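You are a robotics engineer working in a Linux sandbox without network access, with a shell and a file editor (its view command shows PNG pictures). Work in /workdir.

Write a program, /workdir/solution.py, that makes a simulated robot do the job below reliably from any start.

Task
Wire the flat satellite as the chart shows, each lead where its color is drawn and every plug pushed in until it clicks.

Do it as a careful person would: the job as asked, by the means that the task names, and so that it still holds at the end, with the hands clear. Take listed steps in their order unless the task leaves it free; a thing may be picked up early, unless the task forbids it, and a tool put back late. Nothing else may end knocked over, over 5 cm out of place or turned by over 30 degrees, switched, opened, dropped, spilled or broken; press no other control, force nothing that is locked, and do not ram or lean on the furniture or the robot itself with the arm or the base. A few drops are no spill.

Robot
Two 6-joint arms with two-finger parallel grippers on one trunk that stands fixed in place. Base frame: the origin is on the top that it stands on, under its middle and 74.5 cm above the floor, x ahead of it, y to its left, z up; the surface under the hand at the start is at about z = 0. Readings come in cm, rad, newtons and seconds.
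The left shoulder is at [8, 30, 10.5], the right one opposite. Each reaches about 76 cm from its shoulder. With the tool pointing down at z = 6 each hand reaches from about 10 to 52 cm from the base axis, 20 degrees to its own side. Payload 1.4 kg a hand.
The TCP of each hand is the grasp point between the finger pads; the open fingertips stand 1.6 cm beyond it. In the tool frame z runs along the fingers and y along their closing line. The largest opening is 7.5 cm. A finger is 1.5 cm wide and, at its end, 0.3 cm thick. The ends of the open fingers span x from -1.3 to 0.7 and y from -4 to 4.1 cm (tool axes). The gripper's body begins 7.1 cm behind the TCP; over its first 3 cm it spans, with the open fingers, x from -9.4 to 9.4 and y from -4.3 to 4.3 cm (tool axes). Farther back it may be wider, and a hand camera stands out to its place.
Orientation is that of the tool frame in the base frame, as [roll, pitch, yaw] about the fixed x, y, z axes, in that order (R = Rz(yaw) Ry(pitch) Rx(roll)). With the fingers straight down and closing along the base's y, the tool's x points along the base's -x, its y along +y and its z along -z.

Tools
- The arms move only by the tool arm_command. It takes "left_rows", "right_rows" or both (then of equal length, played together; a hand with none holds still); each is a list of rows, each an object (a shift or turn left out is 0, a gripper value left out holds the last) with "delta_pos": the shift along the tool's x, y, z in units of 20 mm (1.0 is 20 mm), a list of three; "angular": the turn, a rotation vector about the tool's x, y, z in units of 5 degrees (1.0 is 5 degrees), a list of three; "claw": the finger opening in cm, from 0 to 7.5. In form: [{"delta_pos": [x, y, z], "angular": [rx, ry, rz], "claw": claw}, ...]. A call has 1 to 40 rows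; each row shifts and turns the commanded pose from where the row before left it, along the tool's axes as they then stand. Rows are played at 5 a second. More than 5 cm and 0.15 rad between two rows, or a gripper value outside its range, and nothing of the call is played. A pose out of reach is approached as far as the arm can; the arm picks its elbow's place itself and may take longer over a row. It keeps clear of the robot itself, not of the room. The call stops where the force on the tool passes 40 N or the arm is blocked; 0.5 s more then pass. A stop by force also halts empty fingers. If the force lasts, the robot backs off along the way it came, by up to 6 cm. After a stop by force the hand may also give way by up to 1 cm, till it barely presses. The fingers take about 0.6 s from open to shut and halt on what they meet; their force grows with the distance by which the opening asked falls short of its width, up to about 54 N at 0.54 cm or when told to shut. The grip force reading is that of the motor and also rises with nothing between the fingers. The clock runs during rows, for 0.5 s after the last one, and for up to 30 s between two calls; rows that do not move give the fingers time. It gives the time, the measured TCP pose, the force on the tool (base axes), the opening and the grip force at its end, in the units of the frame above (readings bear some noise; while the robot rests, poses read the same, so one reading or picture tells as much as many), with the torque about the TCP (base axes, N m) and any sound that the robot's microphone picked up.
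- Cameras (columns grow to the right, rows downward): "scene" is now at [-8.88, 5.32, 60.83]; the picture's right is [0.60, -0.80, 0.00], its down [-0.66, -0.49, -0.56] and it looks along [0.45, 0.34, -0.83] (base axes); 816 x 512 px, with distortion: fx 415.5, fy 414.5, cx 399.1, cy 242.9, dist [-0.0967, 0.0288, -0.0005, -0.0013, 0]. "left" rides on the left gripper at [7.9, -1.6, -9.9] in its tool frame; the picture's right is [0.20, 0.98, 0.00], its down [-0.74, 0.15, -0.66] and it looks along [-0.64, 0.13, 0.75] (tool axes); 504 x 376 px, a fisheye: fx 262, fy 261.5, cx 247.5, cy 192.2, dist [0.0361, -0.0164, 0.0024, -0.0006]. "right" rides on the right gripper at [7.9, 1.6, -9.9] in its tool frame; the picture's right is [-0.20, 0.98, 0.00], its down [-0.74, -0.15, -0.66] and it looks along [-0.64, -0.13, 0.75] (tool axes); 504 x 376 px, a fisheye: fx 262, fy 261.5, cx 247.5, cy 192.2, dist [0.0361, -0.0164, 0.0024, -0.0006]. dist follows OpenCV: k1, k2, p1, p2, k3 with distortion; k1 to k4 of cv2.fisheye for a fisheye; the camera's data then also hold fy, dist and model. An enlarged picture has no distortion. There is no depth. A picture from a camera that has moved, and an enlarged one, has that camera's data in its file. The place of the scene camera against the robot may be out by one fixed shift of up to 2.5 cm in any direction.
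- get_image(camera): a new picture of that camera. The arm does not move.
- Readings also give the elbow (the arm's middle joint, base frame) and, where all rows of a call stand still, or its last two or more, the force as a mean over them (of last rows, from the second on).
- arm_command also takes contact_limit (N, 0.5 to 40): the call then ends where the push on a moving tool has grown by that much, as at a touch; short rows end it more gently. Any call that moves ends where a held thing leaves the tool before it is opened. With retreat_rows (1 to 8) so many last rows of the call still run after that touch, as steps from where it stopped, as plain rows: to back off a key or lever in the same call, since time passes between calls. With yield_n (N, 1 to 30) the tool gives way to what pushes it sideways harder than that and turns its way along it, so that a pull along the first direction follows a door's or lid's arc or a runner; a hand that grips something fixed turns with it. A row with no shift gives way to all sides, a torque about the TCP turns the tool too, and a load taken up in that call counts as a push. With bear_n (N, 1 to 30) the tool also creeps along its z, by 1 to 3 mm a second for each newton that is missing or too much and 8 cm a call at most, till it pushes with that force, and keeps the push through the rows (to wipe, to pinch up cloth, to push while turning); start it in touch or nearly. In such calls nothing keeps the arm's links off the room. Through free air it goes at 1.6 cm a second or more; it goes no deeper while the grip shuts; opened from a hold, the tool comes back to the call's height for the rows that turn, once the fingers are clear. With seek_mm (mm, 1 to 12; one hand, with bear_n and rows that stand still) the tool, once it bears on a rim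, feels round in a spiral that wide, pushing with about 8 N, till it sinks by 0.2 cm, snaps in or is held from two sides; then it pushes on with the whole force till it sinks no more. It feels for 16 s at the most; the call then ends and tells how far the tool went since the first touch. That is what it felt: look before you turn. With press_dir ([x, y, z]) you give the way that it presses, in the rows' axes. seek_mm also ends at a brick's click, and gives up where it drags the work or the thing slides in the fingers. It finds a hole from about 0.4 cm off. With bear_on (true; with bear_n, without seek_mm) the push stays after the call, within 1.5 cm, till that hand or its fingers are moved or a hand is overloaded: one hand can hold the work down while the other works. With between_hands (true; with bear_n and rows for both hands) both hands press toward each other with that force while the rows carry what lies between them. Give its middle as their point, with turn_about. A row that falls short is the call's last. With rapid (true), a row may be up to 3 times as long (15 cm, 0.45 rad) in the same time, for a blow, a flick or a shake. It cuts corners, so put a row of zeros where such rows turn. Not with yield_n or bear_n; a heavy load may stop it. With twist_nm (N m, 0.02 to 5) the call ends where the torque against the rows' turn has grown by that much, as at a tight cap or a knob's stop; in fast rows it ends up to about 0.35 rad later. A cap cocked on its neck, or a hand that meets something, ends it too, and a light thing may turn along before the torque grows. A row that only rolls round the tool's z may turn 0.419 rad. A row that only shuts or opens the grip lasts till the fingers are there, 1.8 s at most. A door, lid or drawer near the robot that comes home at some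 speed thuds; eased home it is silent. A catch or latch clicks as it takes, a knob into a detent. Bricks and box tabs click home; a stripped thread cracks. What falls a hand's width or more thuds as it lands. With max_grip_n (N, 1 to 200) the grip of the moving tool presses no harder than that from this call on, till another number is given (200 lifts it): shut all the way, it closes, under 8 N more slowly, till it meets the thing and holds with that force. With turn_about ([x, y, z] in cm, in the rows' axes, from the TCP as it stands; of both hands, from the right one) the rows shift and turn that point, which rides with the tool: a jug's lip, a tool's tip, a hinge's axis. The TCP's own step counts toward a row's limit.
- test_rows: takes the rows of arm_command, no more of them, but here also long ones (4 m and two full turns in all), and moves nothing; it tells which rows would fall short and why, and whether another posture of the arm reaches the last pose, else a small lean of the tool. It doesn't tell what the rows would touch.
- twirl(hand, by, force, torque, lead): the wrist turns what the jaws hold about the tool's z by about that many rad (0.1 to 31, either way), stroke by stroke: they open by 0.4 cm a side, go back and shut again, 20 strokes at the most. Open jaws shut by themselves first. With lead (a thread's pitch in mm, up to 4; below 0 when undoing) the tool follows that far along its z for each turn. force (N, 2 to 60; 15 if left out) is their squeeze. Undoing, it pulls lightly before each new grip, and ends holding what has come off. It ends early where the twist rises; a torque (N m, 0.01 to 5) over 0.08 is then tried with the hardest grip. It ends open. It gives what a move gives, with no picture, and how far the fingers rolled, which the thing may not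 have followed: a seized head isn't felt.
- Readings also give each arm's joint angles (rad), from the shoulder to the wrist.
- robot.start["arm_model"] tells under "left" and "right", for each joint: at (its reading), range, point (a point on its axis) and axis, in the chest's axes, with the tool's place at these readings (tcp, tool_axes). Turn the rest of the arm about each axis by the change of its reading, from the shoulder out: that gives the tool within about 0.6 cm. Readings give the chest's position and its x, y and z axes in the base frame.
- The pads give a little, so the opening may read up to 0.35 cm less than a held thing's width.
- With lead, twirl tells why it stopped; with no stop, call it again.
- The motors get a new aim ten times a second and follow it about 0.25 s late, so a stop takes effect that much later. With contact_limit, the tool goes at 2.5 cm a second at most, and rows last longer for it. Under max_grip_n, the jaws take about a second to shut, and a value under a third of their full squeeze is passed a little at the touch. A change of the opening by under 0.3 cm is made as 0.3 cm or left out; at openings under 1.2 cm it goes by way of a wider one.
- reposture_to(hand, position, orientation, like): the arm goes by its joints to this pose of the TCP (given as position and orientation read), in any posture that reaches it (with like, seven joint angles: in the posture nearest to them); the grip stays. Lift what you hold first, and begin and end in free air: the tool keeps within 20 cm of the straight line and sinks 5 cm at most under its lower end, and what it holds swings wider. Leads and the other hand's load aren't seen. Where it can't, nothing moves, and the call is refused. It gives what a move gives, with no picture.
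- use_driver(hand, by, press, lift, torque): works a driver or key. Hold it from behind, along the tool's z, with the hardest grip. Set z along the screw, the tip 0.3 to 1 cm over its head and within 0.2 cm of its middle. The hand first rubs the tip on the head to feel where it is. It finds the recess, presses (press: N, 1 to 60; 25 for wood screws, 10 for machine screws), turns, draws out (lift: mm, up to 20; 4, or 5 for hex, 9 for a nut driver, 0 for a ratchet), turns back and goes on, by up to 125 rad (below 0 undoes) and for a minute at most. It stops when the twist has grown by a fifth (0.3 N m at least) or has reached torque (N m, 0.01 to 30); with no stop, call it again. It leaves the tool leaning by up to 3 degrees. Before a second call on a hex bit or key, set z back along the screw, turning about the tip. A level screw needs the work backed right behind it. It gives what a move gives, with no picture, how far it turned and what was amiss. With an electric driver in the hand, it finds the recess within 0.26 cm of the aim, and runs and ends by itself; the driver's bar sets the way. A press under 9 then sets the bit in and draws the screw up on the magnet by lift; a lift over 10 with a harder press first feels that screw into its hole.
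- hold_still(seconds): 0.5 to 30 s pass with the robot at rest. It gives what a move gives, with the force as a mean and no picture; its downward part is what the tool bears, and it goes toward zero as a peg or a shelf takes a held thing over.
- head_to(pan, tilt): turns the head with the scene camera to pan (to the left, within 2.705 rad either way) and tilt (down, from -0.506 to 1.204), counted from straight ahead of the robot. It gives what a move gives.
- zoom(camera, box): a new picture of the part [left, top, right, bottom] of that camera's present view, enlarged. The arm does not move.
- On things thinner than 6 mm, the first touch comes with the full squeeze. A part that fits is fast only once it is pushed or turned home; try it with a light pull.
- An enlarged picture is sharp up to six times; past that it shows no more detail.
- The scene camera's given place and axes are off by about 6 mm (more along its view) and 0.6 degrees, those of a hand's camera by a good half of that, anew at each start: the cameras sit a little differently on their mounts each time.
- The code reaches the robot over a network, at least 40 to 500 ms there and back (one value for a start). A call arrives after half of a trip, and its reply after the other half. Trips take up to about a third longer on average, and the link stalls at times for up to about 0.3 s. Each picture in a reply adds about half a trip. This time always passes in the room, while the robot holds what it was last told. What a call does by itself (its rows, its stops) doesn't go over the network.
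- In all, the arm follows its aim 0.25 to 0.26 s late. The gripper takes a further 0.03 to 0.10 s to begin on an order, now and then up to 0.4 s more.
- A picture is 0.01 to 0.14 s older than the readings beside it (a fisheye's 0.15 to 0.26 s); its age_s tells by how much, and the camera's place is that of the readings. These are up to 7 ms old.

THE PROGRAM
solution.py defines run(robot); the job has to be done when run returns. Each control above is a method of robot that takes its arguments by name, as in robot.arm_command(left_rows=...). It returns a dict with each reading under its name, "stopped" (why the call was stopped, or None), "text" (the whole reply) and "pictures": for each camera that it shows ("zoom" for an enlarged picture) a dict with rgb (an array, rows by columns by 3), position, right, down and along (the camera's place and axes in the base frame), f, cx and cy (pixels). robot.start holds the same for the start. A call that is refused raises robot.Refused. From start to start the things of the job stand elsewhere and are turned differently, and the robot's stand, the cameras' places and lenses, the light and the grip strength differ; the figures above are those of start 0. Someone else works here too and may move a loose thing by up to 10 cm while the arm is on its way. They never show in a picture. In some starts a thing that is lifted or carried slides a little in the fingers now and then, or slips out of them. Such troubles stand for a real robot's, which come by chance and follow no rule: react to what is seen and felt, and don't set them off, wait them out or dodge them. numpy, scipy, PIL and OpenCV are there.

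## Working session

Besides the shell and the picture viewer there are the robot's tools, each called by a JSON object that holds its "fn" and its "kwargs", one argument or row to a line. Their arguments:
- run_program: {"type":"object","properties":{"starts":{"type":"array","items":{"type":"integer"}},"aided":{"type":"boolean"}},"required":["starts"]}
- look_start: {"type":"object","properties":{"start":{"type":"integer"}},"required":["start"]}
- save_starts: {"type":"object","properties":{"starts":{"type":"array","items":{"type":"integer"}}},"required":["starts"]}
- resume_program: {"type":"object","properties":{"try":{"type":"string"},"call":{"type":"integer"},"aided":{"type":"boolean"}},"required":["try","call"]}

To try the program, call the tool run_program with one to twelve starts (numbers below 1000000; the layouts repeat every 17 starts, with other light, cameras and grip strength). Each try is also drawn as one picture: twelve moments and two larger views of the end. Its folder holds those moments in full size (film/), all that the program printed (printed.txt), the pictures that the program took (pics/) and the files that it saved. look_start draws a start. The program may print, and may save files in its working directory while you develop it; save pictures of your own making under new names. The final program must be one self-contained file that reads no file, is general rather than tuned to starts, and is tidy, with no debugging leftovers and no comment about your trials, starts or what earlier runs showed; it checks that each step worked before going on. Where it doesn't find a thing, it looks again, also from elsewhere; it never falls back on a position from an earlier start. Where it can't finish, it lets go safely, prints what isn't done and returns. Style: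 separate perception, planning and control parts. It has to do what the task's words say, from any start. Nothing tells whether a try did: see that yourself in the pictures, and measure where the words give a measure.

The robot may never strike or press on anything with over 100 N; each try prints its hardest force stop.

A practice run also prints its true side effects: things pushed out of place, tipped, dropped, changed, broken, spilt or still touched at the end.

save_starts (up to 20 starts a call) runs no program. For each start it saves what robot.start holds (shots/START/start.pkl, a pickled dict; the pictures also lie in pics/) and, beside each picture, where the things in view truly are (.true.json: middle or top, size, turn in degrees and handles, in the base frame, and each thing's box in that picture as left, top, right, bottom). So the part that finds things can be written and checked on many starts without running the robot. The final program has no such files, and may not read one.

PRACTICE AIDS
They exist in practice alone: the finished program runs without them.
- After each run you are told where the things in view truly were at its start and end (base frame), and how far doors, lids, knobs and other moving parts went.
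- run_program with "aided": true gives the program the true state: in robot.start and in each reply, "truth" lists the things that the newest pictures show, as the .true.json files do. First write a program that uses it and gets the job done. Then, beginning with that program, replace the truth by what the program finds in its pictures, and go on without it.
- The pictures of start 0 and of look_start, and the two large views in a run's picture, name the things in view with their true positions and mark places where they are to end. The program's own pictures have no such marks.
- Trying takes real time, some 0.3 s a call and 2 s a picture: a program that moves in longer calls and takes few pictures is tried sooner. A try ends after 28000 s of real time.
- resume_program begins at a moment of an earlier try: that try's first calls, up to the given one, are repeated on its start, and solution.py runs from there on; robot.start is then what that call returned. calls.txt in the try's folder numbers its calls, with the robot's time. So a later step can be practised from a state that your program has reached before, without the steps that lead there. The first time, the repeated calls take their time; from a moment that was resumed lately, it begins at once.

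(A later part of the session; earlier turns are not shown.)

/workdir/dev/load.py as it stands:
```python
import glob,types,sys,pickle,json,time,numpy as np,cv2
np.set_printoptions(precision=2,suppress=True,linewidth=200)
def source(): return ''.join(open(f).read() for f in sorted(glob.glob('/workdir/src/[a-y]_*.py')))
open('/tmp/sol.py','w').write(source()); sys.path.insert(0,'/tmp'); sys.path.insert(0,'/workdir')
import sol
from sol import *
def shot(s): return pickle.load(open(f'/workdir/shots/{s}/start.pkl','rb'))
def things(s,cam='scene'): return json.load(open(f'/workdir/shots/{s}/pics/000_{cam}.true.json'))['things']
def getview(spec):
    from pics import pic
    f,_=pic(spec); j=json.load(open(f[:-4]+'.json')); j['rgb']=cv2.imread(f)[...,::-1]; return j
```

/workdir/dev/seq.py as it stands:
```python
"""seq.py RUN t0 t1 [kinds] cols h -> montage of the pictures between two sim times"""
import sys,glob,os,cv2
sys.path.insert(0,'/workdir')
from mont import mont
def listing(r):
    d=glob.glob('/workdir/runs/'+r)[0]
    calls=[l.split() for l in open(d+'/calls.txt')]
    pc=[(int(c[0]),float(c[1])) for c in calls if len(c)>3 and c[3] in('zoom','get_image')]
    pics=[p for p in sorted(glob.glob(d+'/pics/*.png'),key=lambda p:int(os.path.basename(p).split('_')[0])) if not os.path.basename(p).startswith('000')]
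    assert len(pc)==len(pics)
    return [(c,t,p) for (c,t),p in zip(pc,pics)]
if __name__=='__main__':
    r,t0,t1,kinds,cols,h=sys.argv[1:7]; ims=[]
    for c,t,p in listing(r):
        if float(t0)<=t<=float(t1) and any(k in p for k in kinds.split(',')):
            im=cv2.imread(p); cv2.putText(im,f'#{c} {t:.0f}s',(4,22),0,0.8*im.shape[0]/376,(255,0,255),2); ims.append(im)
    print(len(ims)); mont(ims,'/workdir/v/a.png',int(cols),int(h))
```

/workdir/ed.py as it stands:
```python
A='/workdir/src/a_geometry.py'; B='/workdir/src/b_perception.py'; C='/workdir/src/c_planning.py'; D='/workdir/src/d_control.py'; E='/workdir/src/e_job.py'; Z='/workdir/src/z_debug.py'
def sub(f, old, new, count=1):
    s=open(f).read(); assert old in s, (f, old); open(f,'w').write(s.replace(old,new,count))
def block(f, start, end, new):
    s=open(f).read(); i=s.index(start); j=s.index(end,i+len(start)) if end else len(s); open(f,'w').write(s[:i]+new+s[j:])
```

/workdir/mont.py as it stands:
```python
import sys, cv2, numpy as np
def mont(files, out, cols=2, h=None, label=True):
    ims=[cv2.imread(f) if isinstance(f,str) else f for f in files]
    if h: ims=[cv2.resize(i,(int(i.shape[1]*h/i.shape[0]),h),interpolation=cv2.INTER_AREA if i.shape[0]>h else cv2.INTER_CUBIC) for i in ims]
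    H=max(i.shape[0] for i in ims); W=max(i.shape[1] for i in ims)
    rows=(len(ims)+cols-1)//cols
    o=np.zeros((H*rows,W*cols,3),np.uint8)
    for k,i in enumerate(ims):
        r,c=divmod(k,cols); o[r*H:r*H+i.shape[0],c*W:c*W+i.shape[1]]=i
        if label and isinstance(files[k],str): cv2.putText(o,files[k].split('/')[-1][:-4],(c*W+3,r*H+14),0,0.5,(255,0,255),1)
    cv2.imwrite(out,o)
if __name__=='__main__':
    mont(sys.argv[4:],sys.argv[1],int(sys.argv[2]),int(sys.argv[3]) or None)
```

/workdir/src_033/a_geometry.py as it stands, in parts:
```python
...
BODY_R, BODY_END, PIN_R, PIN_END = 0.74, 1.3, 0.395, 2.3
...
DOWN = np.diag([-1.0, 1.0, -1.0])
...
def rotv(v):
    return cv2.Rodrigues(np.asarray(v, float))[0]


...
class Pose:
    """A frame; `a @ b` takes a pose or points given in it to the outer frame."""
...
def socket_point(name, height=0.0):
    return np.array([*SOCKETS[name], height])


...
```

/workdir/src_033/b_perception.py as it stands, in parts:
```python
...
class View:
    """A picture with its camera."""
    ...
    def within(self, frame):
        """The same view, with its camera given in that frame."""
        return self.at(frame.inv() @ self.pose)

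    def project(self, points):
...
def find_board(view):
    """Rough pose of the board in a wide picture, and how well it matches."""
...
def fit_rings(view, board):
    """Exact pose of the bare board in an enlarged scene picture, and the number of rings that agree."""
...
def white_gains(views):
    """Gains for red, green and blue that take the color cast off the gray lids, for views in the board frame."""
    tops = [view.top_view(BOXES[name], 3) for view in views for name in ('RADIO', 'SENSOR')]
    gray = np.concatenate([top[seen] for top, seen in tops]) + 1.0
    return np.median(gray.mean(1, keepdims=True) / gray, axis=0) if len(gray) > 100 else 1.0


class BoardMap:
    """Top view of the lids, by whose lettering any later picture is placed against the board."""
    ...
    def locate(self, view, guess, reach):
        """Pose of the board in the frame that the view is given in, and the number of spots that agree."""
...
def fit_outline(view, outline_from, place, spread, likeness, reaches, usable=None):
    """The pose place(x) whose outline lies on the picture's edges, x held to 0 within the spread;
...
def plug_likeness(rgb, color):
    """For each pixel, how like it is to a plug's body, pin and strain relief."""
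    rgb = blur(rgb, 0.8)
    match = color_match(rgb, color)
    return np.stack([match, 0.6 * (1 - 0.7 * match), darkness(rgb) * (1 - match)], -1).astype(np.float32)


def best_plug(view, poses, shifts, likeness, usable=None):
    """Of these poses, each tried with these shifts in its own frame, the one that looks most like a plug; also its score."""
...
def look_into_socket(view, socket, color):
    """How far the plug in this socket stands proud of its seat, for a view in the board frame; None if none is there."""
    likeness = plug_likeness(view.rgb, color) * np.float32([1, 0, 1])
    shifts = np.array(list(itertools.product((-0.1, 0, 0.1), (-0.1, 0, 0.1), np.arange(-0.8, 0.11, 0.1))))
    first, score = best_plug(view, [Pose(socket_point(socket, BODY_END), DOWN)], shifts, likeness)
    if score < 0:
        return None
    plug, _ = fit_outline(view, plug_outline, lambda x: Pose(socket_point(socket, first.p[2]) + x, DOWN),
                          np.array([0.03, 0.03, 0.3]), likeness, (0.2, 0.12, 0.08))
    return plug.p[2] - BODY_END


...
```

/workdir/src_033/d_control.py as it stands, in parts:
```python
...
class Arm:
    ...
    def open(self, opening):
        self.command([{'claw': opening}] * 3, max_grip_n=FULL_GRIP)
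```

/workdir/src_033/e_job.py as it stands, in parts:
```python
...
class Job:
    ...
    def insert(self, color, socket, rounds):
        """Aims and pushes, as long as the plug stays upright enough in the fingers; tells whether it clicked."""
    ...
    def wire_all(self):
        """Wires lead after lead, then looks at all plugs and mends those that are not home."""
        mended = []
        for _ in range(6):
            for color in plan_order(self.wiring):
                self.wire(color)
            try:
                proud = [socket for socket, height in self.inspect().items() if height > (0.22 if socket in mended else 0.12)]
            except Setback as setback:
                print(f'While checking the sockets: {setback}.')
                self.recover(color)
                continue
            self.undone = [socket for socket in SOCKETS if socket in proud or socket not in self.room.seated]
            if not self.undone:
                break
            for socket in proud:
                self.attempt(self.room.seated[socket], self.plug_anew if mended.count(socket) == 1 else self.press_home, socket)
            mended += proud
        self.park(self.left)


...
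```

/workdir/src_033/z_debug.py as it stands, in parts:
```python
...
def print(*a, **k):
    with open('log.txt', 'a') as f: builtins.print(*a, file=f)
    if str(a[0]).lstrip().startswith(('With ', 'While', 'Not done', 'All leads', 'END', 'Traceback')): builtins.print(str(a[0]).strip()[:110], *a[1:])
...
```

View /workdir/v/ends033.png

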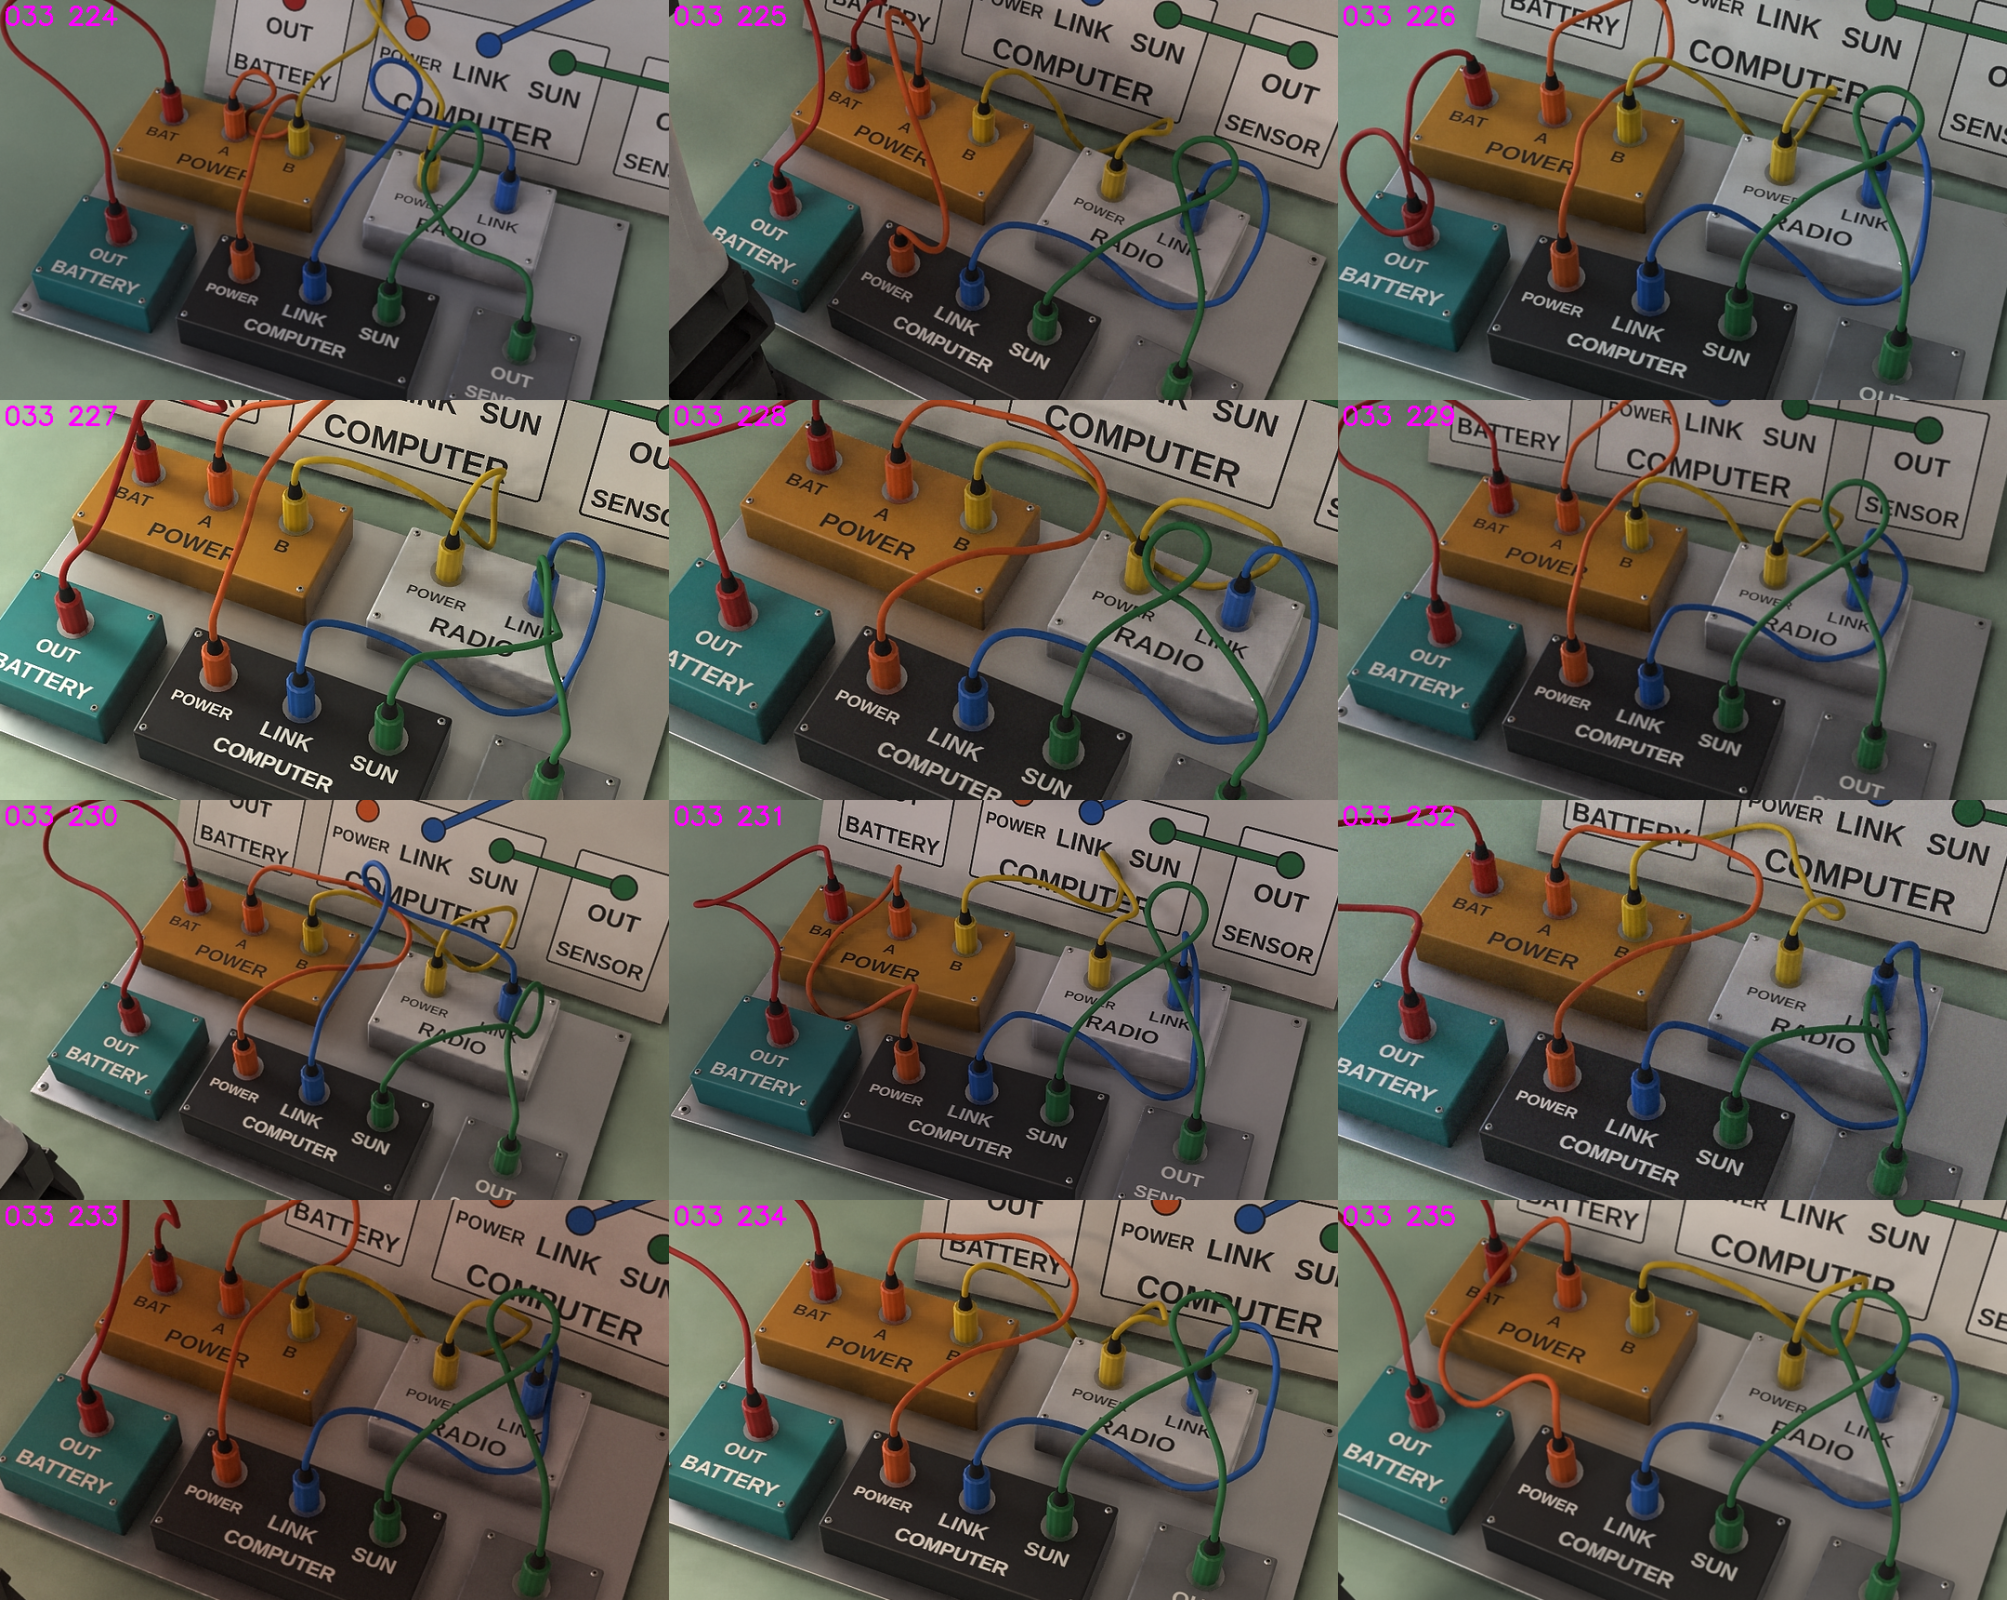

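```bash
cd /workdir/dev && cat > insp2.py <<'EOF'
from load import *
COL={'POWER BAT':'red','BATTERY OUT':'red','POWER A':'orange','COMPUTER POWER':'orange','POWER B':'yellow','RADIO POWER':'yellow','RADIO LINK':'blue','COMPUTER LINK':'blue','COMPUTER SUN':'green','SENSOR OUT':'green'}
def tilt(view,socket,color):
    likeness=plug_likeness(view.rgb,color)*np.float32([1,0,1])
    h=look_into_socket(view,socket,color)
    if h is None: return 9,9,9,9
    def model(x):
        R=rotv([x[0],x[1],0])@DOWN
        return Pose(socket_point(socket,-0.3+x[2])-R@[0,0,BODY_END+0.3],R)
    plug,found=fit_outline(view,plug_outline,model,np.array([0.1,0.1,0.3]),likeness,(0.2,0.12,0.08))
    return h,plug.p[2]-BODY_END,np.degrees(np.arccos(-plug.R[2,2])),found[0]
for d in sorted(glob.glob('/workdir/runs/'+sys.argv[1])):
    r=d.split('/')[-1]; calls=[l.split() for l in open(d+'/calls.txt')]
    if len(calls)<200: continue
    zs=[int(c[0]) for k,c in enumerate(calls) if len(c)>3 and c[3]=='zoom' and calls[k-2][3:4]==['head_to']]
    v=View(getview(r+':5')); rough,m=find_board(View(getview(r+':4'))); b,n=fit_rings(v,rough); M=BoardMap(v,b); g=white_gains([v.within(b)])
    for z in [z for z in zs if z>zs[-1]-45]:
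        v=View(getview(f'{r}:{z}'),g); b2,n=M.locate(v,b,4.0)
        out=[tilt(v.within(b2),s,c) for s,c in COL.items()]
        print(r,z,' '.join('%s %+.2f %+.2f %2.0f|'%(s[0]+s.split()[1][0],*o[:3]) for s,o in zip(COL,out)))
EOF
python3 insp2.py '033_*'; python3 insp2.py '031_*'
```

```text
033_start224 474 PB +0.08 +0.09  0| BO +9.00 +9.00  9| PA +0.02 -0.64 13| CP +0.07 +0.03  1| PB +0.05 +0.14  3| RP +0.09 +0.05  1| RL +0.30 +0.00  0| CL -0.03 +0.08  2| CS -0.03 +0.07  2| SO +0.40 +0.00  0|
033_start224 514 PB +0.03 +0.07  1| BO -0.02 +0.03  1| PA +0.02 -0.58 11| CP +0.05 +0.05  0| PB +0.01 +0.09  2| RP +0.02 +0.04  1| RL +0.03 +0.05  1| CL -0.07 +0.06  2| CS -0.02 +0.07  2| SO -0.02 +0.06  1|
033_start225 505 PB -0.02 +0.05  1| BO +0.02 +0.02  0| PA +0.02 +0.07  1| CP -0.02 +0.06  2| PB +0.01 +0.09  2| RP -0.02 +0.07  1| RL +0.04 +0.09  1| CL -0.08 +0.08  2| CS -0.07 +0.05  2| SO -0.05 +0.05  2|
033_start226 505 PB +0.13 +0.31  6| BO +0.02 +0.04  1| PA +0.13 +0.04  3| CP +0.07 +0.05  1| PB +0.00 +0.08  1| RP +0.00 +0.02  0| RL -0.00 -0.55  9| CL +0.07 +0.05  1| CS -0.05 +0.05  2| SO -0.01 +0.05  1|
033_start226 537 PB -0.01 +0.07  5| BO +0.01 +0.04  1| PA +0.03 +0.05  0| CP +0.08 +0.05  1| PB +0.00 +0.07  1| RP +0.01 +0.05  1| RL -0.01 -0.54  9| CL +0.07 +0.05  1| CS -0.04 +0.06  2| SO -0.02 +0.05  1|
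033_start227 476 PB +0.00 +0.01  0| BO -0.04 +0.01  1| PA +0.11 +0.03  3| CP +0.03 +0.03  0| PB -0.03 +0.06  2| RP +0.05 +0.08  1| RL -0.44 +0.08  8| CL -0.01 +0.02  1| CS +0.00 +0.03  1| SO -0.04 +0.03  1|
033_start228 510 PB -0.03 +0.03  1| BO -0.03 +0.03  1| PA +0.05 +0.05  1| CP +0.00 +0.05  1| PB -0.04 +0.08  2| RP -0.02 -0.60  8| RL +0.00 +0.05  1| CL +0.02 +0.05  0| CS -0.07 +0.07  2| SO -0.04 +0.06  1|
033_start229 545 PB +0.02 +0.06  1| BO -0.00 +0.00  0| PA +0.02 -0.03  1| CP -0.00 +0.06  1| PB +0.01 +0.09  2| RP +0.02 +0.01  1| RL +0.06 -0.01  1| CL -0.09 +0.04  2| CS -0.05 +0.05  2| SO -0.02 +0.04  1|
033_start230 533 PB -0.00 +0.06  1| BO -0.13 +0.03  3| PA +0.03 +0.07  1| CP +0.08 +0.06  1| PB +0.00 +0.06  1| RP +0.04 +0.03  1| RL -0.02 +0.02  1| CL +0.01 +0.03  1| CS -0.04 +0.04  1| SO -0.01 +0.06  1|
033_start231 706 PB +0.02 +0.04  1| BO -0.02 +0.01  1| PA -0.06 -0.50  8| CP -0.03 +0.04  1| PB -0.05 +0.05  2| RP -0.02 +0.04  1| RL -0.04 -0.01  1| CL -0.09 +0.04  2| CS +0.07 +0.03  1| SO -0.03 +0.04  1|
033_start232 558 PB +0.00 +0.04  1| BO -0.06 +0.05  3| PA -0.00 +0.06  1| CP +0.08 +0.04  1| PB +0.01 +0.08  1| RP +0.03 +0.04  0| RL +0.02 +0.03  0| CL -0.03 +0.07  2| CS -0.02 +0.06  1| SO +0.01 +0.05  1|
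033_start233 483 PB +0.03 +0.05  0| BO -0.03 +0.01  1| PA +0.07 +0.06  0| CP +0.07 +0.03  1| PB -0.01 +0.06  1| RP +0.00 -0.03  1| RL +0.03 +0.06  0| CL +0.05 +0.03  0| CS +0.01 +0.05  2| SO -0.01 +0.06  1|
033_start234 476 PB +0.02 +0.06  1| BO +9.00 +9.00  9| PA +0.02 +0.07  1| CP +0.07 +0.04  1| PB +0.01 +0.10  2| RP +0.00 +0.00  0| RL +0.20 +0.00  0| CL -0.00 +0.05  1| CS -0.04 +0.05  2| SO +0.80 +0.00  0|
033_start234 517 PB +0.01 +0.03  1| BO -0.09 +0.01  2| PA +0.01 +0.07  1| CP +0.05 +0.02  1| PB -0.02 +0.01  1| RP -0.01 +0.02  1| RL +0.06 +0.03  1| CL -0.02 +0.04  1| CS -0.05 +0.04  1| SO -0.04 +0.05  1|
033_start235 442 PB -0.03 +0.03  1| BO -0.00 +0.02  2| PA +0.09 +0.06  1| CP +0.13 +0.03  2| PB +0.01 +0.11  2| RP -0.04 -0.02  0| RL +0.03 +0.06  1| CL +0.03 +0.06  1| CS -0.10 +0.07  3| SO -0.01 +0.04  1|
033_start235 458 PB -0.03 +0.04  1| BO -0.00 +0.02  2| PA +0.09 +0.05  1| CP +0.07 +0.03  2| PB +0.01 +0.11  2| RP -0.03 -0.01  0| RL +0.03 +0.06  1| CL +0.02 +0.06  1| CS -0.11 +0.06  3| SO -0.00 +0.05  1|
031_start212 499 PB -0.02 +0.03  1| BO -0.06 +0.00  1| PA -0.03 +0.05  1| CP -0.01 +0.04  1| PB -0.01 +0.05  1| RP +0.16 +0.07  2| RL -0.01 -0.00  0| CL -0.13 +0.04  3| CS -0.05 +0.05  2| SO -0.01 +0.06  1|
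031_start212 516 PB -0.01 +0.04  1| BO -0.05 +0.01  1| PA -0.03 +0.03  1| CP -0.01 +0.04  1| PB -0.00 +0.06  1| RP -0.09 +0.05  3| RL -0.01 -0.01  0| CL -0.13 +0.04  3| CS -0.04 +0.04  2| SO -0.01 +0.05  1|
031_start213 510 PB -0.07 +0.04  3| BO -0.22 +0.03  4| PA -0.04 +0.06  2| CP -0.01 +0.03  1| PB -0.05 +0.08  2| RP -0.03 +0.11  2| RL -0.06 +0.05  2| CL +0.02 +0.04  0| CS -0.14 +0.05  3| SO -0.05 +0.04  2|
031_start214 610 PB +0.01 +0.07  2| BO +0.01 +0.02  1| PA +0.06 +0.08  1| CP +0.05 +0.02  1| PB +0.01 +0.06  1| RP -0.02 +0.02  1| RL -0.01 +0.04  1| CL -0.06 +0.06  3| CS -0.04 +0.06  2| SO -0.00 +0.05  1|
031_start215 490 PB -0.00 +0.05  1| BO -0.08 +0.03  2| PA +0.03 +0.05  0| CP +0.01 +0.06  1| PB +0.00 +0.08  2| RP +0.00 +0.01  0| RL +0.03 +0.04  0| CL +0.09 +0.04  1| CS +0.00 +0.06  1| SO -0.03 +0.06  1|
031_start216 530 PB -0.04 +0.05  2| BO -0.05 +0.03  2| PA +0.02 +0.08  2| CP +0.13 +0.04  2| PB -0.01 +0.08  2| RP -0.03 +0.07  2| RL +0.02 +0.10  2| CL +0.01 +0.07  1| CS -0.08 +0.08  2| SO +0.00 +0.08  1|
031_start216 548 PB -0.03 +0.04  2| BO -0.04 +0.03  2| PA +0.01 +0.06  1| CP +0.04 +0.04  4| PB -0.01 +0.09  2| RP -0.03 +0.07  1| RL -0.01 +0.09  2| CL +0.02 +0.05  1| CS -0.08 +0.08  2| SO +0.00 +0.08  1|
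031_start217 445 PB +0.05 +0.05  0| BO +0.01 +0.02  0| PA +0.05 +0.07  0| CP +0.06 +0.04  1| PB +0.04 +0.10  1| RP +0.05 +0.01  1| RL +0.02 +0.07  1| CL +0.03 +0.05  1| CS -0.01 +0.05  1| SO +0.00 +0.09  1|
031_start218 550 PB -0.04 +0.02  1| BO -0.10 +0.01  3| PA +0.04 +0.04  1| CP +0.00 +0.04  1| PB -0.05 +0.08  2| RP -0.04 -0.00  0| RL +0.01 +0.06  1| CL -0.04 +0.03  4| CS -0.04 +0.04  2| SO -0.04 +0.04  1|
031_start219 582 PB +0.01 +0.05  3| BO -0.01 +0.04  1| PA +0.06 +0.07  1| CP +0.05 +0.05  1| PB -0.01 +0.05  1| RP +0.05 -0.07  2| RL -0.05 +0.02  1| CL -0.01 +0.07  1| CS -0.00 +0.06  1| SO +0.01 +0.06  1|
031_start220 416 PB +0.05 +0.04  1| BO +9.00 +9.00  9| PA +0.01 +0.07  2| CP +0.05 +0.03  0| PB +0.01 +0.13  3| RP +0.80 +0.00  0| RL +0.70 +0.00  0| CL -0.07 +0.04  2| CS +0.04 +0.02  1| SO +0.80 +0.00  0|
031_start220 457 PB +0.02 +0.04  1| BO -0.04 +0.02  1| PA -0.03 +0.02  1| CP +0.04 +0.03  1| PB -0.03 +0.05  1| RP +0.09 +0.02  1| RL -0.02 -0.57  8| CL -0.10 +0.04  2| CS +0.04 +0.06  1| SO -0.01 +0.06  1|
031_start221 523 PB +0.03 +0.04  0| BO -0.02 +0.01  1| PA +0.05 +0.06  1| CP +0.06 +0.04  2| PB +0.01 +0.08  1| RP -0.00 -0.06  1| RL +0.04 +0.06  0| CL +0.00 +0.04  1| CS +0.06 +0.04  1| SO -0.05 +0.03  1|
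031_start222 654 PB +0.04 +0.07  0| BO +0.01 +0.02  0| PA +0.07 +0.03  1| CP +0.06 +0.04  1| PB -0.01 +0.10  3| RP -0.00 +0.05  1| RL +0.29 +0.32  3| CL +0.04 +0.06  1| CS -0.09 +0.07  3| SO -0.03 +0.06  2|
031_start222 671 PB +0.04 +0.07  1| BO +0.02 +0.02  0| PA +0.06 +0.04  1| CP +0.07 +0.04  1| PB -0.02 +0.09  3| RP -0.01 +0.03  1| RL +0.08 +0.05  1| CL +0.03 +0.06  1| CS -0.06 +0.07  2| SO -0.03 +0.07  2|
031_start223 504 PB +0.03 +0.07  1| BO +0.00 +0.01  1| PA +0.01 +0.02  1| CP +0.01 +0.03  1| PB +0.01 +0.05  1| RP -0.04 +0.04  2| RL -0.02 +0.03  1| CL -0.01 +0.03  1| CS -0.04 +0.02  1| SO -0.00 +0.04  1|
```

```bash
cd /workdir && sed -n '/^class Outline/,/^def finger_corners/p' src/b_perception.py | head -70; ls runs | cut -c1-3 | uniq -c | tail -12 | tr '\n' ' '; grep -h "inspect" runs/0{2[5-9],3}*/log.txt | grep -E "0\.[2-9]" | cut -c1-60 | wc -l; grep -l RAISED runs/*/log.txt; grep -h RAISED runs/0{2[5-9],3}*/log.txt
```

```text
class Outline:
    """Points on a thing's outline in its own frame, each with the way along the outline, the way out, and its part."""

    def __init__(self, pieces):
        rows = [np.broadcast_arrays(*piece[:3], np.full(3, piece[3])) for piece in pieces]
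        self.points, self.along, self.out, part = (np.concatenate(column) for column in zip(*rows))
        self.part = part[:, 0]

    def seen(self, view):
        """Pixels and outward unit normals, for a view in the thing's frame."""
        pixels = view.project(self.points)
        along = view.project(self.points + 0.01 * self.along) - pixels
        normal = along[:, ::-1] * [1, -1] / (np.linalg.norm(along, axis=1, keepdims=True) + 1e-9)
        return pixels, normal * np.sign(((view.project(self.points + 0.01 * self.out) - pixels) * normal).sum(1, keepdims=True))


def find_edges(tone, likeness, pixels, normal, part, reach):
    """How far along each normal the part ends, in pixels, and how clearly."""
    steps, rows = np.arange(-reach - 2.5, reach + 2.6, 0.5), np.arange(len(pixels))
    at = pixels[:, None] + steps[:, None] * normal[:, None]
    tone, like = sample(tone, at), sample(likeness, at)[rows, :, part]
    slope = np.linalg.norm(tone[:, 5:-3] - tone[:, 3:-5], axis=-1)
    score = np.sqrt(slope) * like[:, :-8] * (1 - 0.7 * like[:, 8:]) * np.exp(-0.5 * (steps[4:-4] / reach) ** 2)
    k = score.argmax(1).clip(2, slope.shape[1] - 3)
    k = k + np.array([slope[rows, k + d] for d in (-1, 0, 1)]).argmax(0) - 1
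    a, b, c = (slope[rows, k + d] for d in (-1, 0, 1))
    offset = steps[4:-4][k] + 0.5 * np.clip(0.5 * (a - c) / np.minimum(a - 2 * b + c, -1e-6), -1, 1)
    return offset, ramp(score.max(1), 0.03, 0.2)


def robust_loss(z, plain):
    """Cauchy loss and its derivatives, but plain squares for the last few terms."""
    rho = np.array([np.log1p(z), 1 / (1 + z), -1 / (1 + z) ** 2])
    rho[:, -plain:] = z[-plain:], np.ones(plain), np.zeros(plain)
    return rho


def fit_outline(view, outline_from, place, spread, likeness, reaches, usable=None):
    """The pose place(x) whose outline lies on the picture's edges, x held to 0 within the spread;
    also the share of each part's outline that was found."""
    tone, x = blur(tones(view.rgb), 0.8), np.zeros(len(spread))
    for reach in reaches:
        seen = view.within(place(x))
        outline, scale = outline_from(seen.pose.p), view.f[0] / np.linalg.norm(seen.pose.p)
        pixels, normal = outline.seen(seen)
        offset, weight = find_edges(tone, likeness, pixels, normal, outline.part, max(2.0, round(reach * scale)))
        free = view.shows(pixels, 3) & (usable(pixels) if usable else True)
        noise = 0.5 + 0.015 * scale

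        def misses(x):
            return (((view.project(place(x) @ outline.points) - pixels) * normal).sum(1) - offset) / noise

        x = least_squares(lambda x: np.r_[misses(x) * weight * free, x / spread], x, x_scale=spread, max_nfev=30,
                          f_scale=max(1, 0.25 * reach * scale / noise), loss=lambda z: robust_loss(z, len(spread))).x
    found = (np.abs(misses(x)) < 1.5) * weight
    parts = [free & (outline.part == k) for k in range(likeness.shape[2])]
    return place(x), np.array([found[part].sum() / max(5, part.sum()) for part in parts])


def finger_corners(opening, side):
     10 022       9 023       4 024      12 025      12 026      12 027      12 028       6 029       2 030      12 031       4 032      12 033 3
runs/025_start0/log.txt
runs/025_start12/log.txt
runs/025_start13/log.txt
runs/025_start14/log.txt
runs/025_start15/log.txt
runs/025_start16/log.txt
runs/025_start3/log.txt
runs/025_start6/log.txt
runs/025_start7/log.txt
runs/025_start8/log.txt
runs/025_start9/log.txt
runs/026_start102/log.txt
runs/026_start103/log.txt
runs/026_start104/log.txt
runs/026_start105/log.txt
runs/026_start106/log.txt
runs/026_start107/log.txt
runs/026_start109/log.txt
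runs/026_start111/log.txt
runs/026_start112/log.txt
runs/026_start113/log.txt
runs/026_start116/log.txt
runs/026_start117/log.txt
runs/028_start202/log.txt
runs/028_start209/log.txt
runs/028_start210/log.txt
runs/029_start205/log.txt
runs/029_start208/log.txt
runs/029_start209/log.txt
runs/030_start200/log.txt
runs/030_start204/log.txt
runs/031_start212/log.txt
runs/031_start213/log.txt
runs/031_start214/log.txt
runs/031_start215/log.txt
runs/031_start216/log.txt
runs/031_start217/log.txt
runs/031_start218/log.txt
runs/031_start219/log.txt
runs/031_start220/log.txt
runs/031_start221/log.txt
runs/031_start222/log.txt
runs/031_start223/log.txt
runs/032_start208/log.txt
runs/032_start212/log.txt
runs/032_start213/log.txt
runs/032_start215/log.txt
   RAISED #38 yellow plug [20.3, 38.1, 5.1]
   RAISED #450 green plug [19.7, 2.0, 4.9]
   RAISED #501 red plug [24.2, 38.1, 5.1]
   RAISED #183 blue plug [19.6, 1.8, 4.9]
   RAISED #494 red plug [25.1, 38.3, 5.0]
   RAISED #526 red plug [28.9, 38.4, 5.0]
   RAISED #527 red plug [29.0, 38.2, 5.1]
   RAISED #325 orange plug [20.2, 38.2, 5.1]
   RAISED #429 green plug [23.4, 6.0, 5.0]
   RAISED #430 green plug [23.4, 6.0, 5.1]
   RAISED #452 green plug [23.4, 6.0, 5.4]
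   RAISED #114 yellow plug [42.0, 38.2, 5.0]
   RAISED #247 blue plug [29.7, 2.0, 5.1]
   RAISED #418 orange plug [30.2, 38.2, 5.1]
   RAISED #422 green plug [24.9, 1.9, 4.9]
   RAISED #481 red plug [40.0, 35.0, 5.1]
   RAISED #504 red plug [28.9, 38.3, 5.1]
   RAISED #160 yellow plug [34.1, 38.2, 5.0]
   RAISED #321 orange plug [34.1, 38.3, 5.2]
   RAISED #488 green plug [29.8, 2.0, 5.0]
   RAISED #622 red plug [34.0, 38.3, 4.9]
   RAISED #93 yellow plug [35.0, 25.0, 5.2]
   RAISED #124 yellow plug [35.0, 25.0, 5.4]
   RAISED #226 yellow plug [35.0, 15.3, 5.3]
   RAISED #255 blue plug [19.6, 1.7, 4.6]
   RAISED #318 blue plug [19.9, 1.8, 4.8]
   RAISED #206 blue plug [23.4, 19.5, 5.4]
   RAISED #239 blue plug [23.4, 19.5, 5.4]
   RAISED #318 orange plug [34.1, 38.3, 4.9]
   RAISED #331 orange plug [20.1, 38.5, 5.1]
   RAISED #476 red plug [24.0, 38.2, 5.0]
   RAISED #513 red plug [24.1, 38.4, 4.9]
   RAISED #254 orange plug [20.2, 38.3, 5.0]
   RAISED #419 red plug [34.1, 38.1, 5.3]
   RAISED #222 blue plug [29.9, 1.7, 4.9]
   RAISED #236 orange plug [33.9, 38.3, 5.0]
   RAISED #281 orange plug [34.0, 38.5, 5.2]
   RAISED #403 red plug [34.1, 38.2, 5.0]
   RAISED #294 blue plug [14.8, 1.6, 4.6]
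   RAISED #397 orange plug [15.3, 38.5, 5.2]
   RAISED #626 red plug [19.3, 38.5, 5.2]
   RAISED #42 yellow plug [30.1, 38.1, 5.0]
   RAISED #327 orange plug [33.9, 38.5, 4.9]
   RAISED #475 red plug [34.1, 38.2, 5.0]
   RAISED #392 red plug [24.2, 38.1, 5.0]
   RAISED #445 red plug [24.2, 38.3, 5.1]
   RAISED #484 red plug [24.2, 38.1, 5.1]
   RAISED #621 red plug [24.4, 38.2, 5.0]
   RAISED #402 green plug [30.0, 1.8, 4.9]
   RAISED #213 blue plug [40.0, 9.7, 5.0]
   RAISED #233 blue plug [40.0, 9.7, 5.4]
   RAISED #303 orange plug [29.1, 38.4, 5.0]
   RAISED #354 orange plug [29.1, 38.6, 5.1]
   RAISED #493 red plug [29.1, 38.3, 5.1]
   RAISED #39 yellow plug [20.1, 38.2, 4.9]
   RAISED #172 blue plug [20.0, 1.6, 4.8]
   RAISED #396 green plug [19.9, 1.9, 4.9]
   RAISED #38 yellow plug [30.2, 38.1, 5.0]
   RAISED #514 red plug [45.0, 35.0, 5.2]
   RAISED #517 orange plug [44.8, 30.3, 5.1]
   RAISED #535 red plug [44.9, 35.0, 5.4]
   RAISED #653 orange plug [45.0, 30.0, 5.4]
   RAISED #677 orange plug [34.2, 38.5, 5.1]
   RAISED #692 orange plug [33.4, 24.5, 5.4]
   RAISED #40 orange plug [34.0, 38.4, 5.0]
   RAISED #38 orange plug [34.1, 38.3, 5.1]
   RAISED #95 orange plug [20.2, 38.5, 5.0]
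   RAISED #38 orange plug [34.0, 38.1, 5.1]
   RAISED #38 orange plug [15.2, 38.1, 5.0]
   RAISED #93 orange plug [18.4, 24.5, 5.0]
   RAISED #94 orange plug [18.4, 24.5, 5.2]
   RAISED #112 orange plug [18.4, 24.5, 5.4]
   RAISED #135 orange plug [18.5, 24.5, 5.0]
   RAISED #136 orange plug [18.5, 24.5, 5.1]
   RAISED #155 orange plug [18.4, 24.5, 5.4]
   RAISED #187 orange plug [18.5, 24.5, 5.2]
   RAISED #204 orange plug [18.4, 24.6, 5.4]
   RAISED #39 orange plug [34.1, 38.3, 4.9]
   RAISED #40 orange plug [34.2, 38.2, 5.0]
   RAISED #150 orange plug [40.0, 30.0, 5.0]
   RAISED #152 orange plug [40.0, 30.0, 5.1]
   RAISED #178 orange plug [40.0, 30.0, 5.1]
   RAISED #180 orange plug [40.0, 30.0, 5.2]
   RAISED #145 orange plug [35.0, 30.0, 5.0]
   RAISED #38 yellow plug [30.2, 38.1, 5.1]
   RAISED #226 blue plug [29.9, 1.7, 5.0]
   RAISED #350 orange plug [34.2, 38.1, 5.3]
   RAISED #434 red plug [34.1, 38.4, 5.1]
   RAISED #476 red plug [34.3, 38.4, 5.4]
   RAISED #365 orange plug [24.1, 38.2, 4.9]
   RAISED #292 green plug [29.9, 1.7, 5.1]
   RAISED #602 red plug [33.4, 33.5, 5.4]
   RAISED #280 green plug [24.8, 2.0, 4.9]
   RAISED #403 red plug [29.1, 38.3, 5.1]
   RAISED #464 red plug [29.1, 38.4, 5.0]
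   RAISED #38 yellow plug [24.0, 38.4, 5.0]
   RAISED #79 yellow plug [24.0, 38.5, 5.1]
   RAISED #255 green plug [19.7, 1.8, 4.9]
   RAISED #504 red plug [24.2, 38.3, 5.1]
   RAISED #180 blue plug [28.9, 1.7, 5.1]
   RAISED #318 green plug [20.0, 1.7, 5.0]
   RAISED #515 red plug [24.0, 38.5, 5.1]
   RAISED #315 green plug [29.8, 1.9, 4.9]
   RAISED #534 red plug [44.8, 34.8, 5.0]
   RAISED #273 green plug [24.9, 2.0, 4.9]
   RAISED #315 orange plug [25.2, 38.3, 5.1]
   RAISED #392 red plug [29.0, 38.3, 5.0]
   RAISED #39 yellow plug [20.2, 38.4, 4.8]
   RAISED #186 blue plug [24.0, 1.8, 4.8]
   RAISED #284 green plug [20.0, 1.8, 4.9]
   RAISED #382 orange plug [20.5, 38.5, 5.0]
   RAISED #40 yellow plug [30.1, 38.3, 5.1]
   RAISED #193 blue plug [45.0, 9.6, 5.2]
   RAISED #201 blue plug [45.1, 9.4, 5.1]
   RAISED #203 blue plug [45.1, 9.5, 5.2]
   RAISED #222 blue plug [30.0, 1.7, 4.9]
   RAISED #301 green plug [29.8, 1.7, 5.1]
   RAISED #105 orange plug [15.2, 38.4, 5.1]
   RAISED #137 orange plug [30.0, 30.0, 5.2]
   RAISED #152 orange plug [30.0, 30.0, 5.3]
   RAISED #165 orange plug [18.5, 24.5, 5.0]
   RAISED #182 orange plug [18.4, 24.5, 5.4]
   RAISED #197 orange plug [30.0, 30.0, 5.2]
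   RAISED #223 red plug [18.8, 38.0, 5.0]
   RAISED #357 orange plug [30.0, 29.9, 5.4]
   RAISED #38 orange plug [42.1, 38.2, 4.9]
   RAISED #133 orange plug [45.0, 30.0, 5.1]
   RAISED #149 orange plug [45.0, 30.0, 5.3]
   RAISED #162 orange plug [33.4, 24.5, 5.0]
   RAISED #180 orange plug [33.4, 24.5, 5.4]
   RAISED #194 orange plug [45.0, 30.0, 5.1]
   RAISED #447 orange plug [45.0, 29.9, 5.3]
   RAISED #118 orange plug [35.0, 30.0, 5.0]
   RAISED #134 orange plug [35.0, 30.0, 5.4]
   RAISED #146 orange plug [23.4, 24.5, 5.0]
   RAISED #161 orange plug [23.4, 24.5, 5.4]
   RAISED #173 orange plug [35.0, 30.0, 5.0]
   RAISED #199 red plug [24.1, 38.2, 5.1]
   RAISED #246 red plug [24.1, 38.3, 5.0]
   RAISED #330 orange plug [23.4, 24.5, 5.0]
   RAISED #331 orange plug [23.4, 24.5, 5.3]
   RAISED #358 orange plug [35.0, 30.0, 5.4]
   RAISED #383 orange plug [24.0, 38.3, 5.0]
   RAISED #399 orange plug [23.3, 24.5, 5.4]
   RAISED #163 orange plug [40.0, 30.0, 5.4]
   RAISED #176 orange plug [28.4, 24.5, 5.3]
   RAISED #191 orange plug [28.4, 24.5, 5.4]
   RAISED #205 orange plug [40.0, 30.0, 5.0]
   RAISED #359 orange plug [28.4, 24.5, 5.0]
   RAISED #364 red plug [39.9, 34.9, 5.0]
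   RAISED #377 orange plug [40.1, 30.0, 5.4]
   RAISED #418 orange plug [28.4, 24.5, 5.4]
```

```bash
cd /workdir/dev && cat > insp3.py <<'EOF'
"""collects the inspection views of full runs"""
from load import *
from multiprocessing import Pool
def one(d):
    r=d.split('/')[-1]; calls=[l.split() for l in open(d+'/calls.txt')]
    if len(calls)<400: return []
    zs=[int(c[0]) for k,c in enumerate(calls) if len(c)>3 and c[3]=='zoom' and calls[k-2][3:4]==['head_to']]
    try:
        v=View(getview(r+':5')); rough,m=find_board(View(getview(r+':4'))); b,n=fit_rings(v,rough); M=BoardMap(v,b); g=white_gains([v.within(b)])
    except Exception as e: return []
    out=[]
    for z in [z for z in zs if z>zs[-1]-45]:
        v=View(getview(f'{r}:{z}'),g); b2,n=M.locate(v,b,4.0)
        if n>=16 and abs(np.linalg.norm(v.project(b2@[5,0,0])-v.size/2))<90: out.append((r,z,z==zs[-1],v.within(b2)))
    return out
ds=sorted(sum([glob.glob('/workdir/runs/'+p) for p in ('025*','026*','027*','028*','029*','031*','033*')],[]))
with Pool(4) as p: res=sum(p.map(one,ds),[])
pickle.dump(res,open('/tmp/insp.pkl','wb')); print(len(res))
EOF
python3 insp3.py
cat > insp4.py <<'EOF'
from load import *
from multiprocessing import Pool
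COL={'POWER BAT':'red','BATTERY OUT':'red','POWER A':'orange','COMPUTER POWER':'orange','POWER B':'yellow','RADIO POWER':'yellow','RADIO LINK':'blue','COMPUTER LINK':'blue','COMPUTER SUN':'green','SENSOR OUT':'green'}
def est(view,socket,color):
    likeness=plug_likeness(view.rgb,color)*np.float32([1,0,1])
    shifts = np.array(list(itertools.product((-0.1, 0, 0.1), (-0.1, 0, 0.1), np.arange(-0.8, 0.11, 0.1))))
    first, score = best_plug(view, [Pose(socket_point(socket, BODY_END), DOWN)], shifts, likeness)
    if score<0: return [np.nan]*8
    up,f0=fit_outline(view, plug_outline, lambda x: Pose(socket_point(socket, first.p[2]) + x, DOWN), np.array([0.03, 0.03, 0.3]), likeness, (0.2, 0.12, 0.08))
    out=[up.p[2]-BODY_END,f0[0]]
    for h0,sd,reaches in ((first.p[2]-BODY_END,(0.05,0.05,0.3),(0.2,0.12,0.08)),(max(0,up.p[2]-BODY_END),(0.05,0.05,0.2),(0.15,0.1,0.08))):
        def model(x):
            R=rotv([x[0],x[1],0])@DOWN
            return Pose(socket_point(socket,h0+x[2])-R@[0,0,BODY_END],R)
        plug,found=fit_outline(view,plug_outline,model,np.array(sd),likeness,reaches)
        out+=[plug.p[2]-BODY_END,np.degrees(np.arccos(-plug.R[2,2])),found[0]]
    return out
def one(item):
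    r,z,last,v=item
    return [(r,z,last,s,est(v,s,c)) for s,c in COL.items()]
with Pool(4) as p: res=sum(p.map(one,pickle.load(open('/tmp/insp.pkl','rb'))),[])
pickle.dump(res,open('/tmp/insp4.pkl','wb'))
A=np.array([x[4] for x in res if x[2]]); A=A[~np.isnan(A[:,0])]
print(len(A))
for k in (0,2,5): print(k,np.percentile(A[:,k],[0.5,2,16,50,84,98,99.5]))
for r,z,last,s,e in res:
    if e[0]>0.11 or e[2]>0.14 or e[5]>0.14: print(r,z,last,s,np.array(e))
EOF
python3 insp4.py
```

```text
67
510
0 [-0.21 -0.11 -0.04 -0.    0.04  0.09  0.15]
2 [-0.51 -0.45  0.01  0.04  0.06  0.08  0.1 ]
5 [-0.19 -0.03  0.02  0.04  0.06  0.08  0.1 ]
025_start12 520 True COMPUTER POWER [0.16 0.98 0.07 1.92 1.   0.08 1.77 0.98]
025_start16 528 True COMPUTER POWER [0.14 0.98 0.05 2.31 0.98 0.05 2.32 0.98]
026_start104 501 False COMPUTER POWER [0.11 0.99 0.05 1.83 0.99 0.05 1.92 0.99]
026_start104 518 False COMPUTER POWER [0.11 0.99 0.05 1.53 1.   0.04 1.78 1.  ]
026_start106 649 False COMPUTER SUN [0.16 0.93 0.07 3.83 0.87 0.08 3.81 0.85]
026_start106 665 False COMPUTER SUN [0.2  0.96 0.09 3.31 0.87 0.1  3.26 0.87]
026_start106 681 True COMPUTER SUN [0.16 0.96 0.09 3.04 0.85 0.09 3.08 0.85]
027_start207 780 False COMPUTER POWER [0.12 0.98 0.05 2.48 0.99 0.05 2.5  0.99]
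027_start209 604 False POWER BAT [0.15 0.7  0.16 5.15 0.98 0.16 5.12 0.98]
027_start209 622 True POWER BAT [0.15 0.78 0.18 4.66 0.98 0.17 4.68 0.98]
027_start211 723 False COMPUTER POWER [0.16 0.96 0.06 2.37 0.99 0.07 2.17 0.99]
031_start212 499 False RADIO POWER [0.16 0.77 0.09 2.47 0.91 0.1  2.42 0.89]
031_start216 530 False COMPUTER POWER [0.13 0.98 0.06 1.72 1.   0.06 1.72 1.  ]
031_start222 654 False RADIO LINK [0.29 0.72 0.33 3.16 0.77 0.33 3.13 0.79]
033_start226 505 False POWER BAT [0.13 0.57 0.27 5.89 0.95 0.27 5.65 0.95]
033_start226 505 False POWER A [0.13 0.87 0.06 2.75 0.97 0.06 2.76 0.97]
033_start235 442 False COMPUTER POWER [0.13 0.99 0.04 2.52 1.   0.05 2.41 1.  ]
```

```bash
cd /workdir && cat > /tmp/e1.py <<'EOF'
from ed import *
sub(B, '''    plug, _ = fit_outline(view, plug_outline, lambda x: Pose(socket_point(socket, first.p[2]) + x, DOWN),
                          np.array([0.03, 0.03, 0.3]), likeness, (0.2, 0.12, 0.08))
    return plug.p[2] - BODY_END
''', '''    upright, _ = fit_outline(view, plug_outline, lambda x: Pose(socket_point(socket, first.p[2]) + x, DOWN),
                             np.array([0.03, 0.03, 0.3]), likeness, (0.2, 0.12, 0.08))

    def tilted(x):
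        foot = socket_point(socket, max(0.0, upright.p[2] - BODY_END) + x[2])
        return Pose(foot, rotv([x[0], x[1], 0]) @ DOWN) @ Pose([0, 0, -BODY_END])

    plug, _ = fit_outline(view, plug_outline, tilted, np.array([0.05, 0.05, 0.2]), likeness, (0.15, 0.1, 0.08))
    return plug.p[2] - BODY_END
''')
sub(E, "if height > (0.22 if socket in mended else 0.12)]", "if height > 0.14]")
EOF
PYTHONPATH=. python3 /tmp/e1.py && cd dev && python3 - <<'EOF'
from load import *
for r,z,last,v in pickle.load(open('/tmp/insp.pkl','rb')):
    if r in('033_start226','031_start222'): print(r,z,[round(look_into_socket(v,s,c),2) for s,c in (('POWER BAT','red'),('POWER A','orange'),('RADIO LINK','blue'))])
EOF
cd /workdir; python3 - <<'EOF'
import sys; sys.path.insert(0,'dev')
from seq import listing
print([(c,round(t),p.split('_')[-1][0]) for c,t,p in listing('033_start231') if 230<t<400])
EOF
python3 dev/seq.py 033_start231 250 345 _left,_zoom,_scene,_right 6 250
```

```text
031_start222 654 [np.float64(0.07), np.float64(0.05), np.float64(0.33)]
031_start222 671 [np.float64(0.07), np.float64(0.05), np.float64(0.06)]
033_start226 505 [np.float64(0.27), np.float64(0.06), np.float64(-0.46)]
033_start226 537 [np.float64(0.03), np.float64(0.05), np.float64(-0.32)]
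[(138, 249, 'l'), (140, 253, 'l'), (142, 255, 'z'), (153, 277, 'z'), (164, 293, 'z'), (166, 298, 'l'), (167, 299, 'z'), (169, 302, 'l'), (170, 302, 'z'), (192, 346, 'l'), (194, 349, 'l'), (196, 352, 'z'), (207, 375, 'z'), (218, 392, 'z')]
8
```

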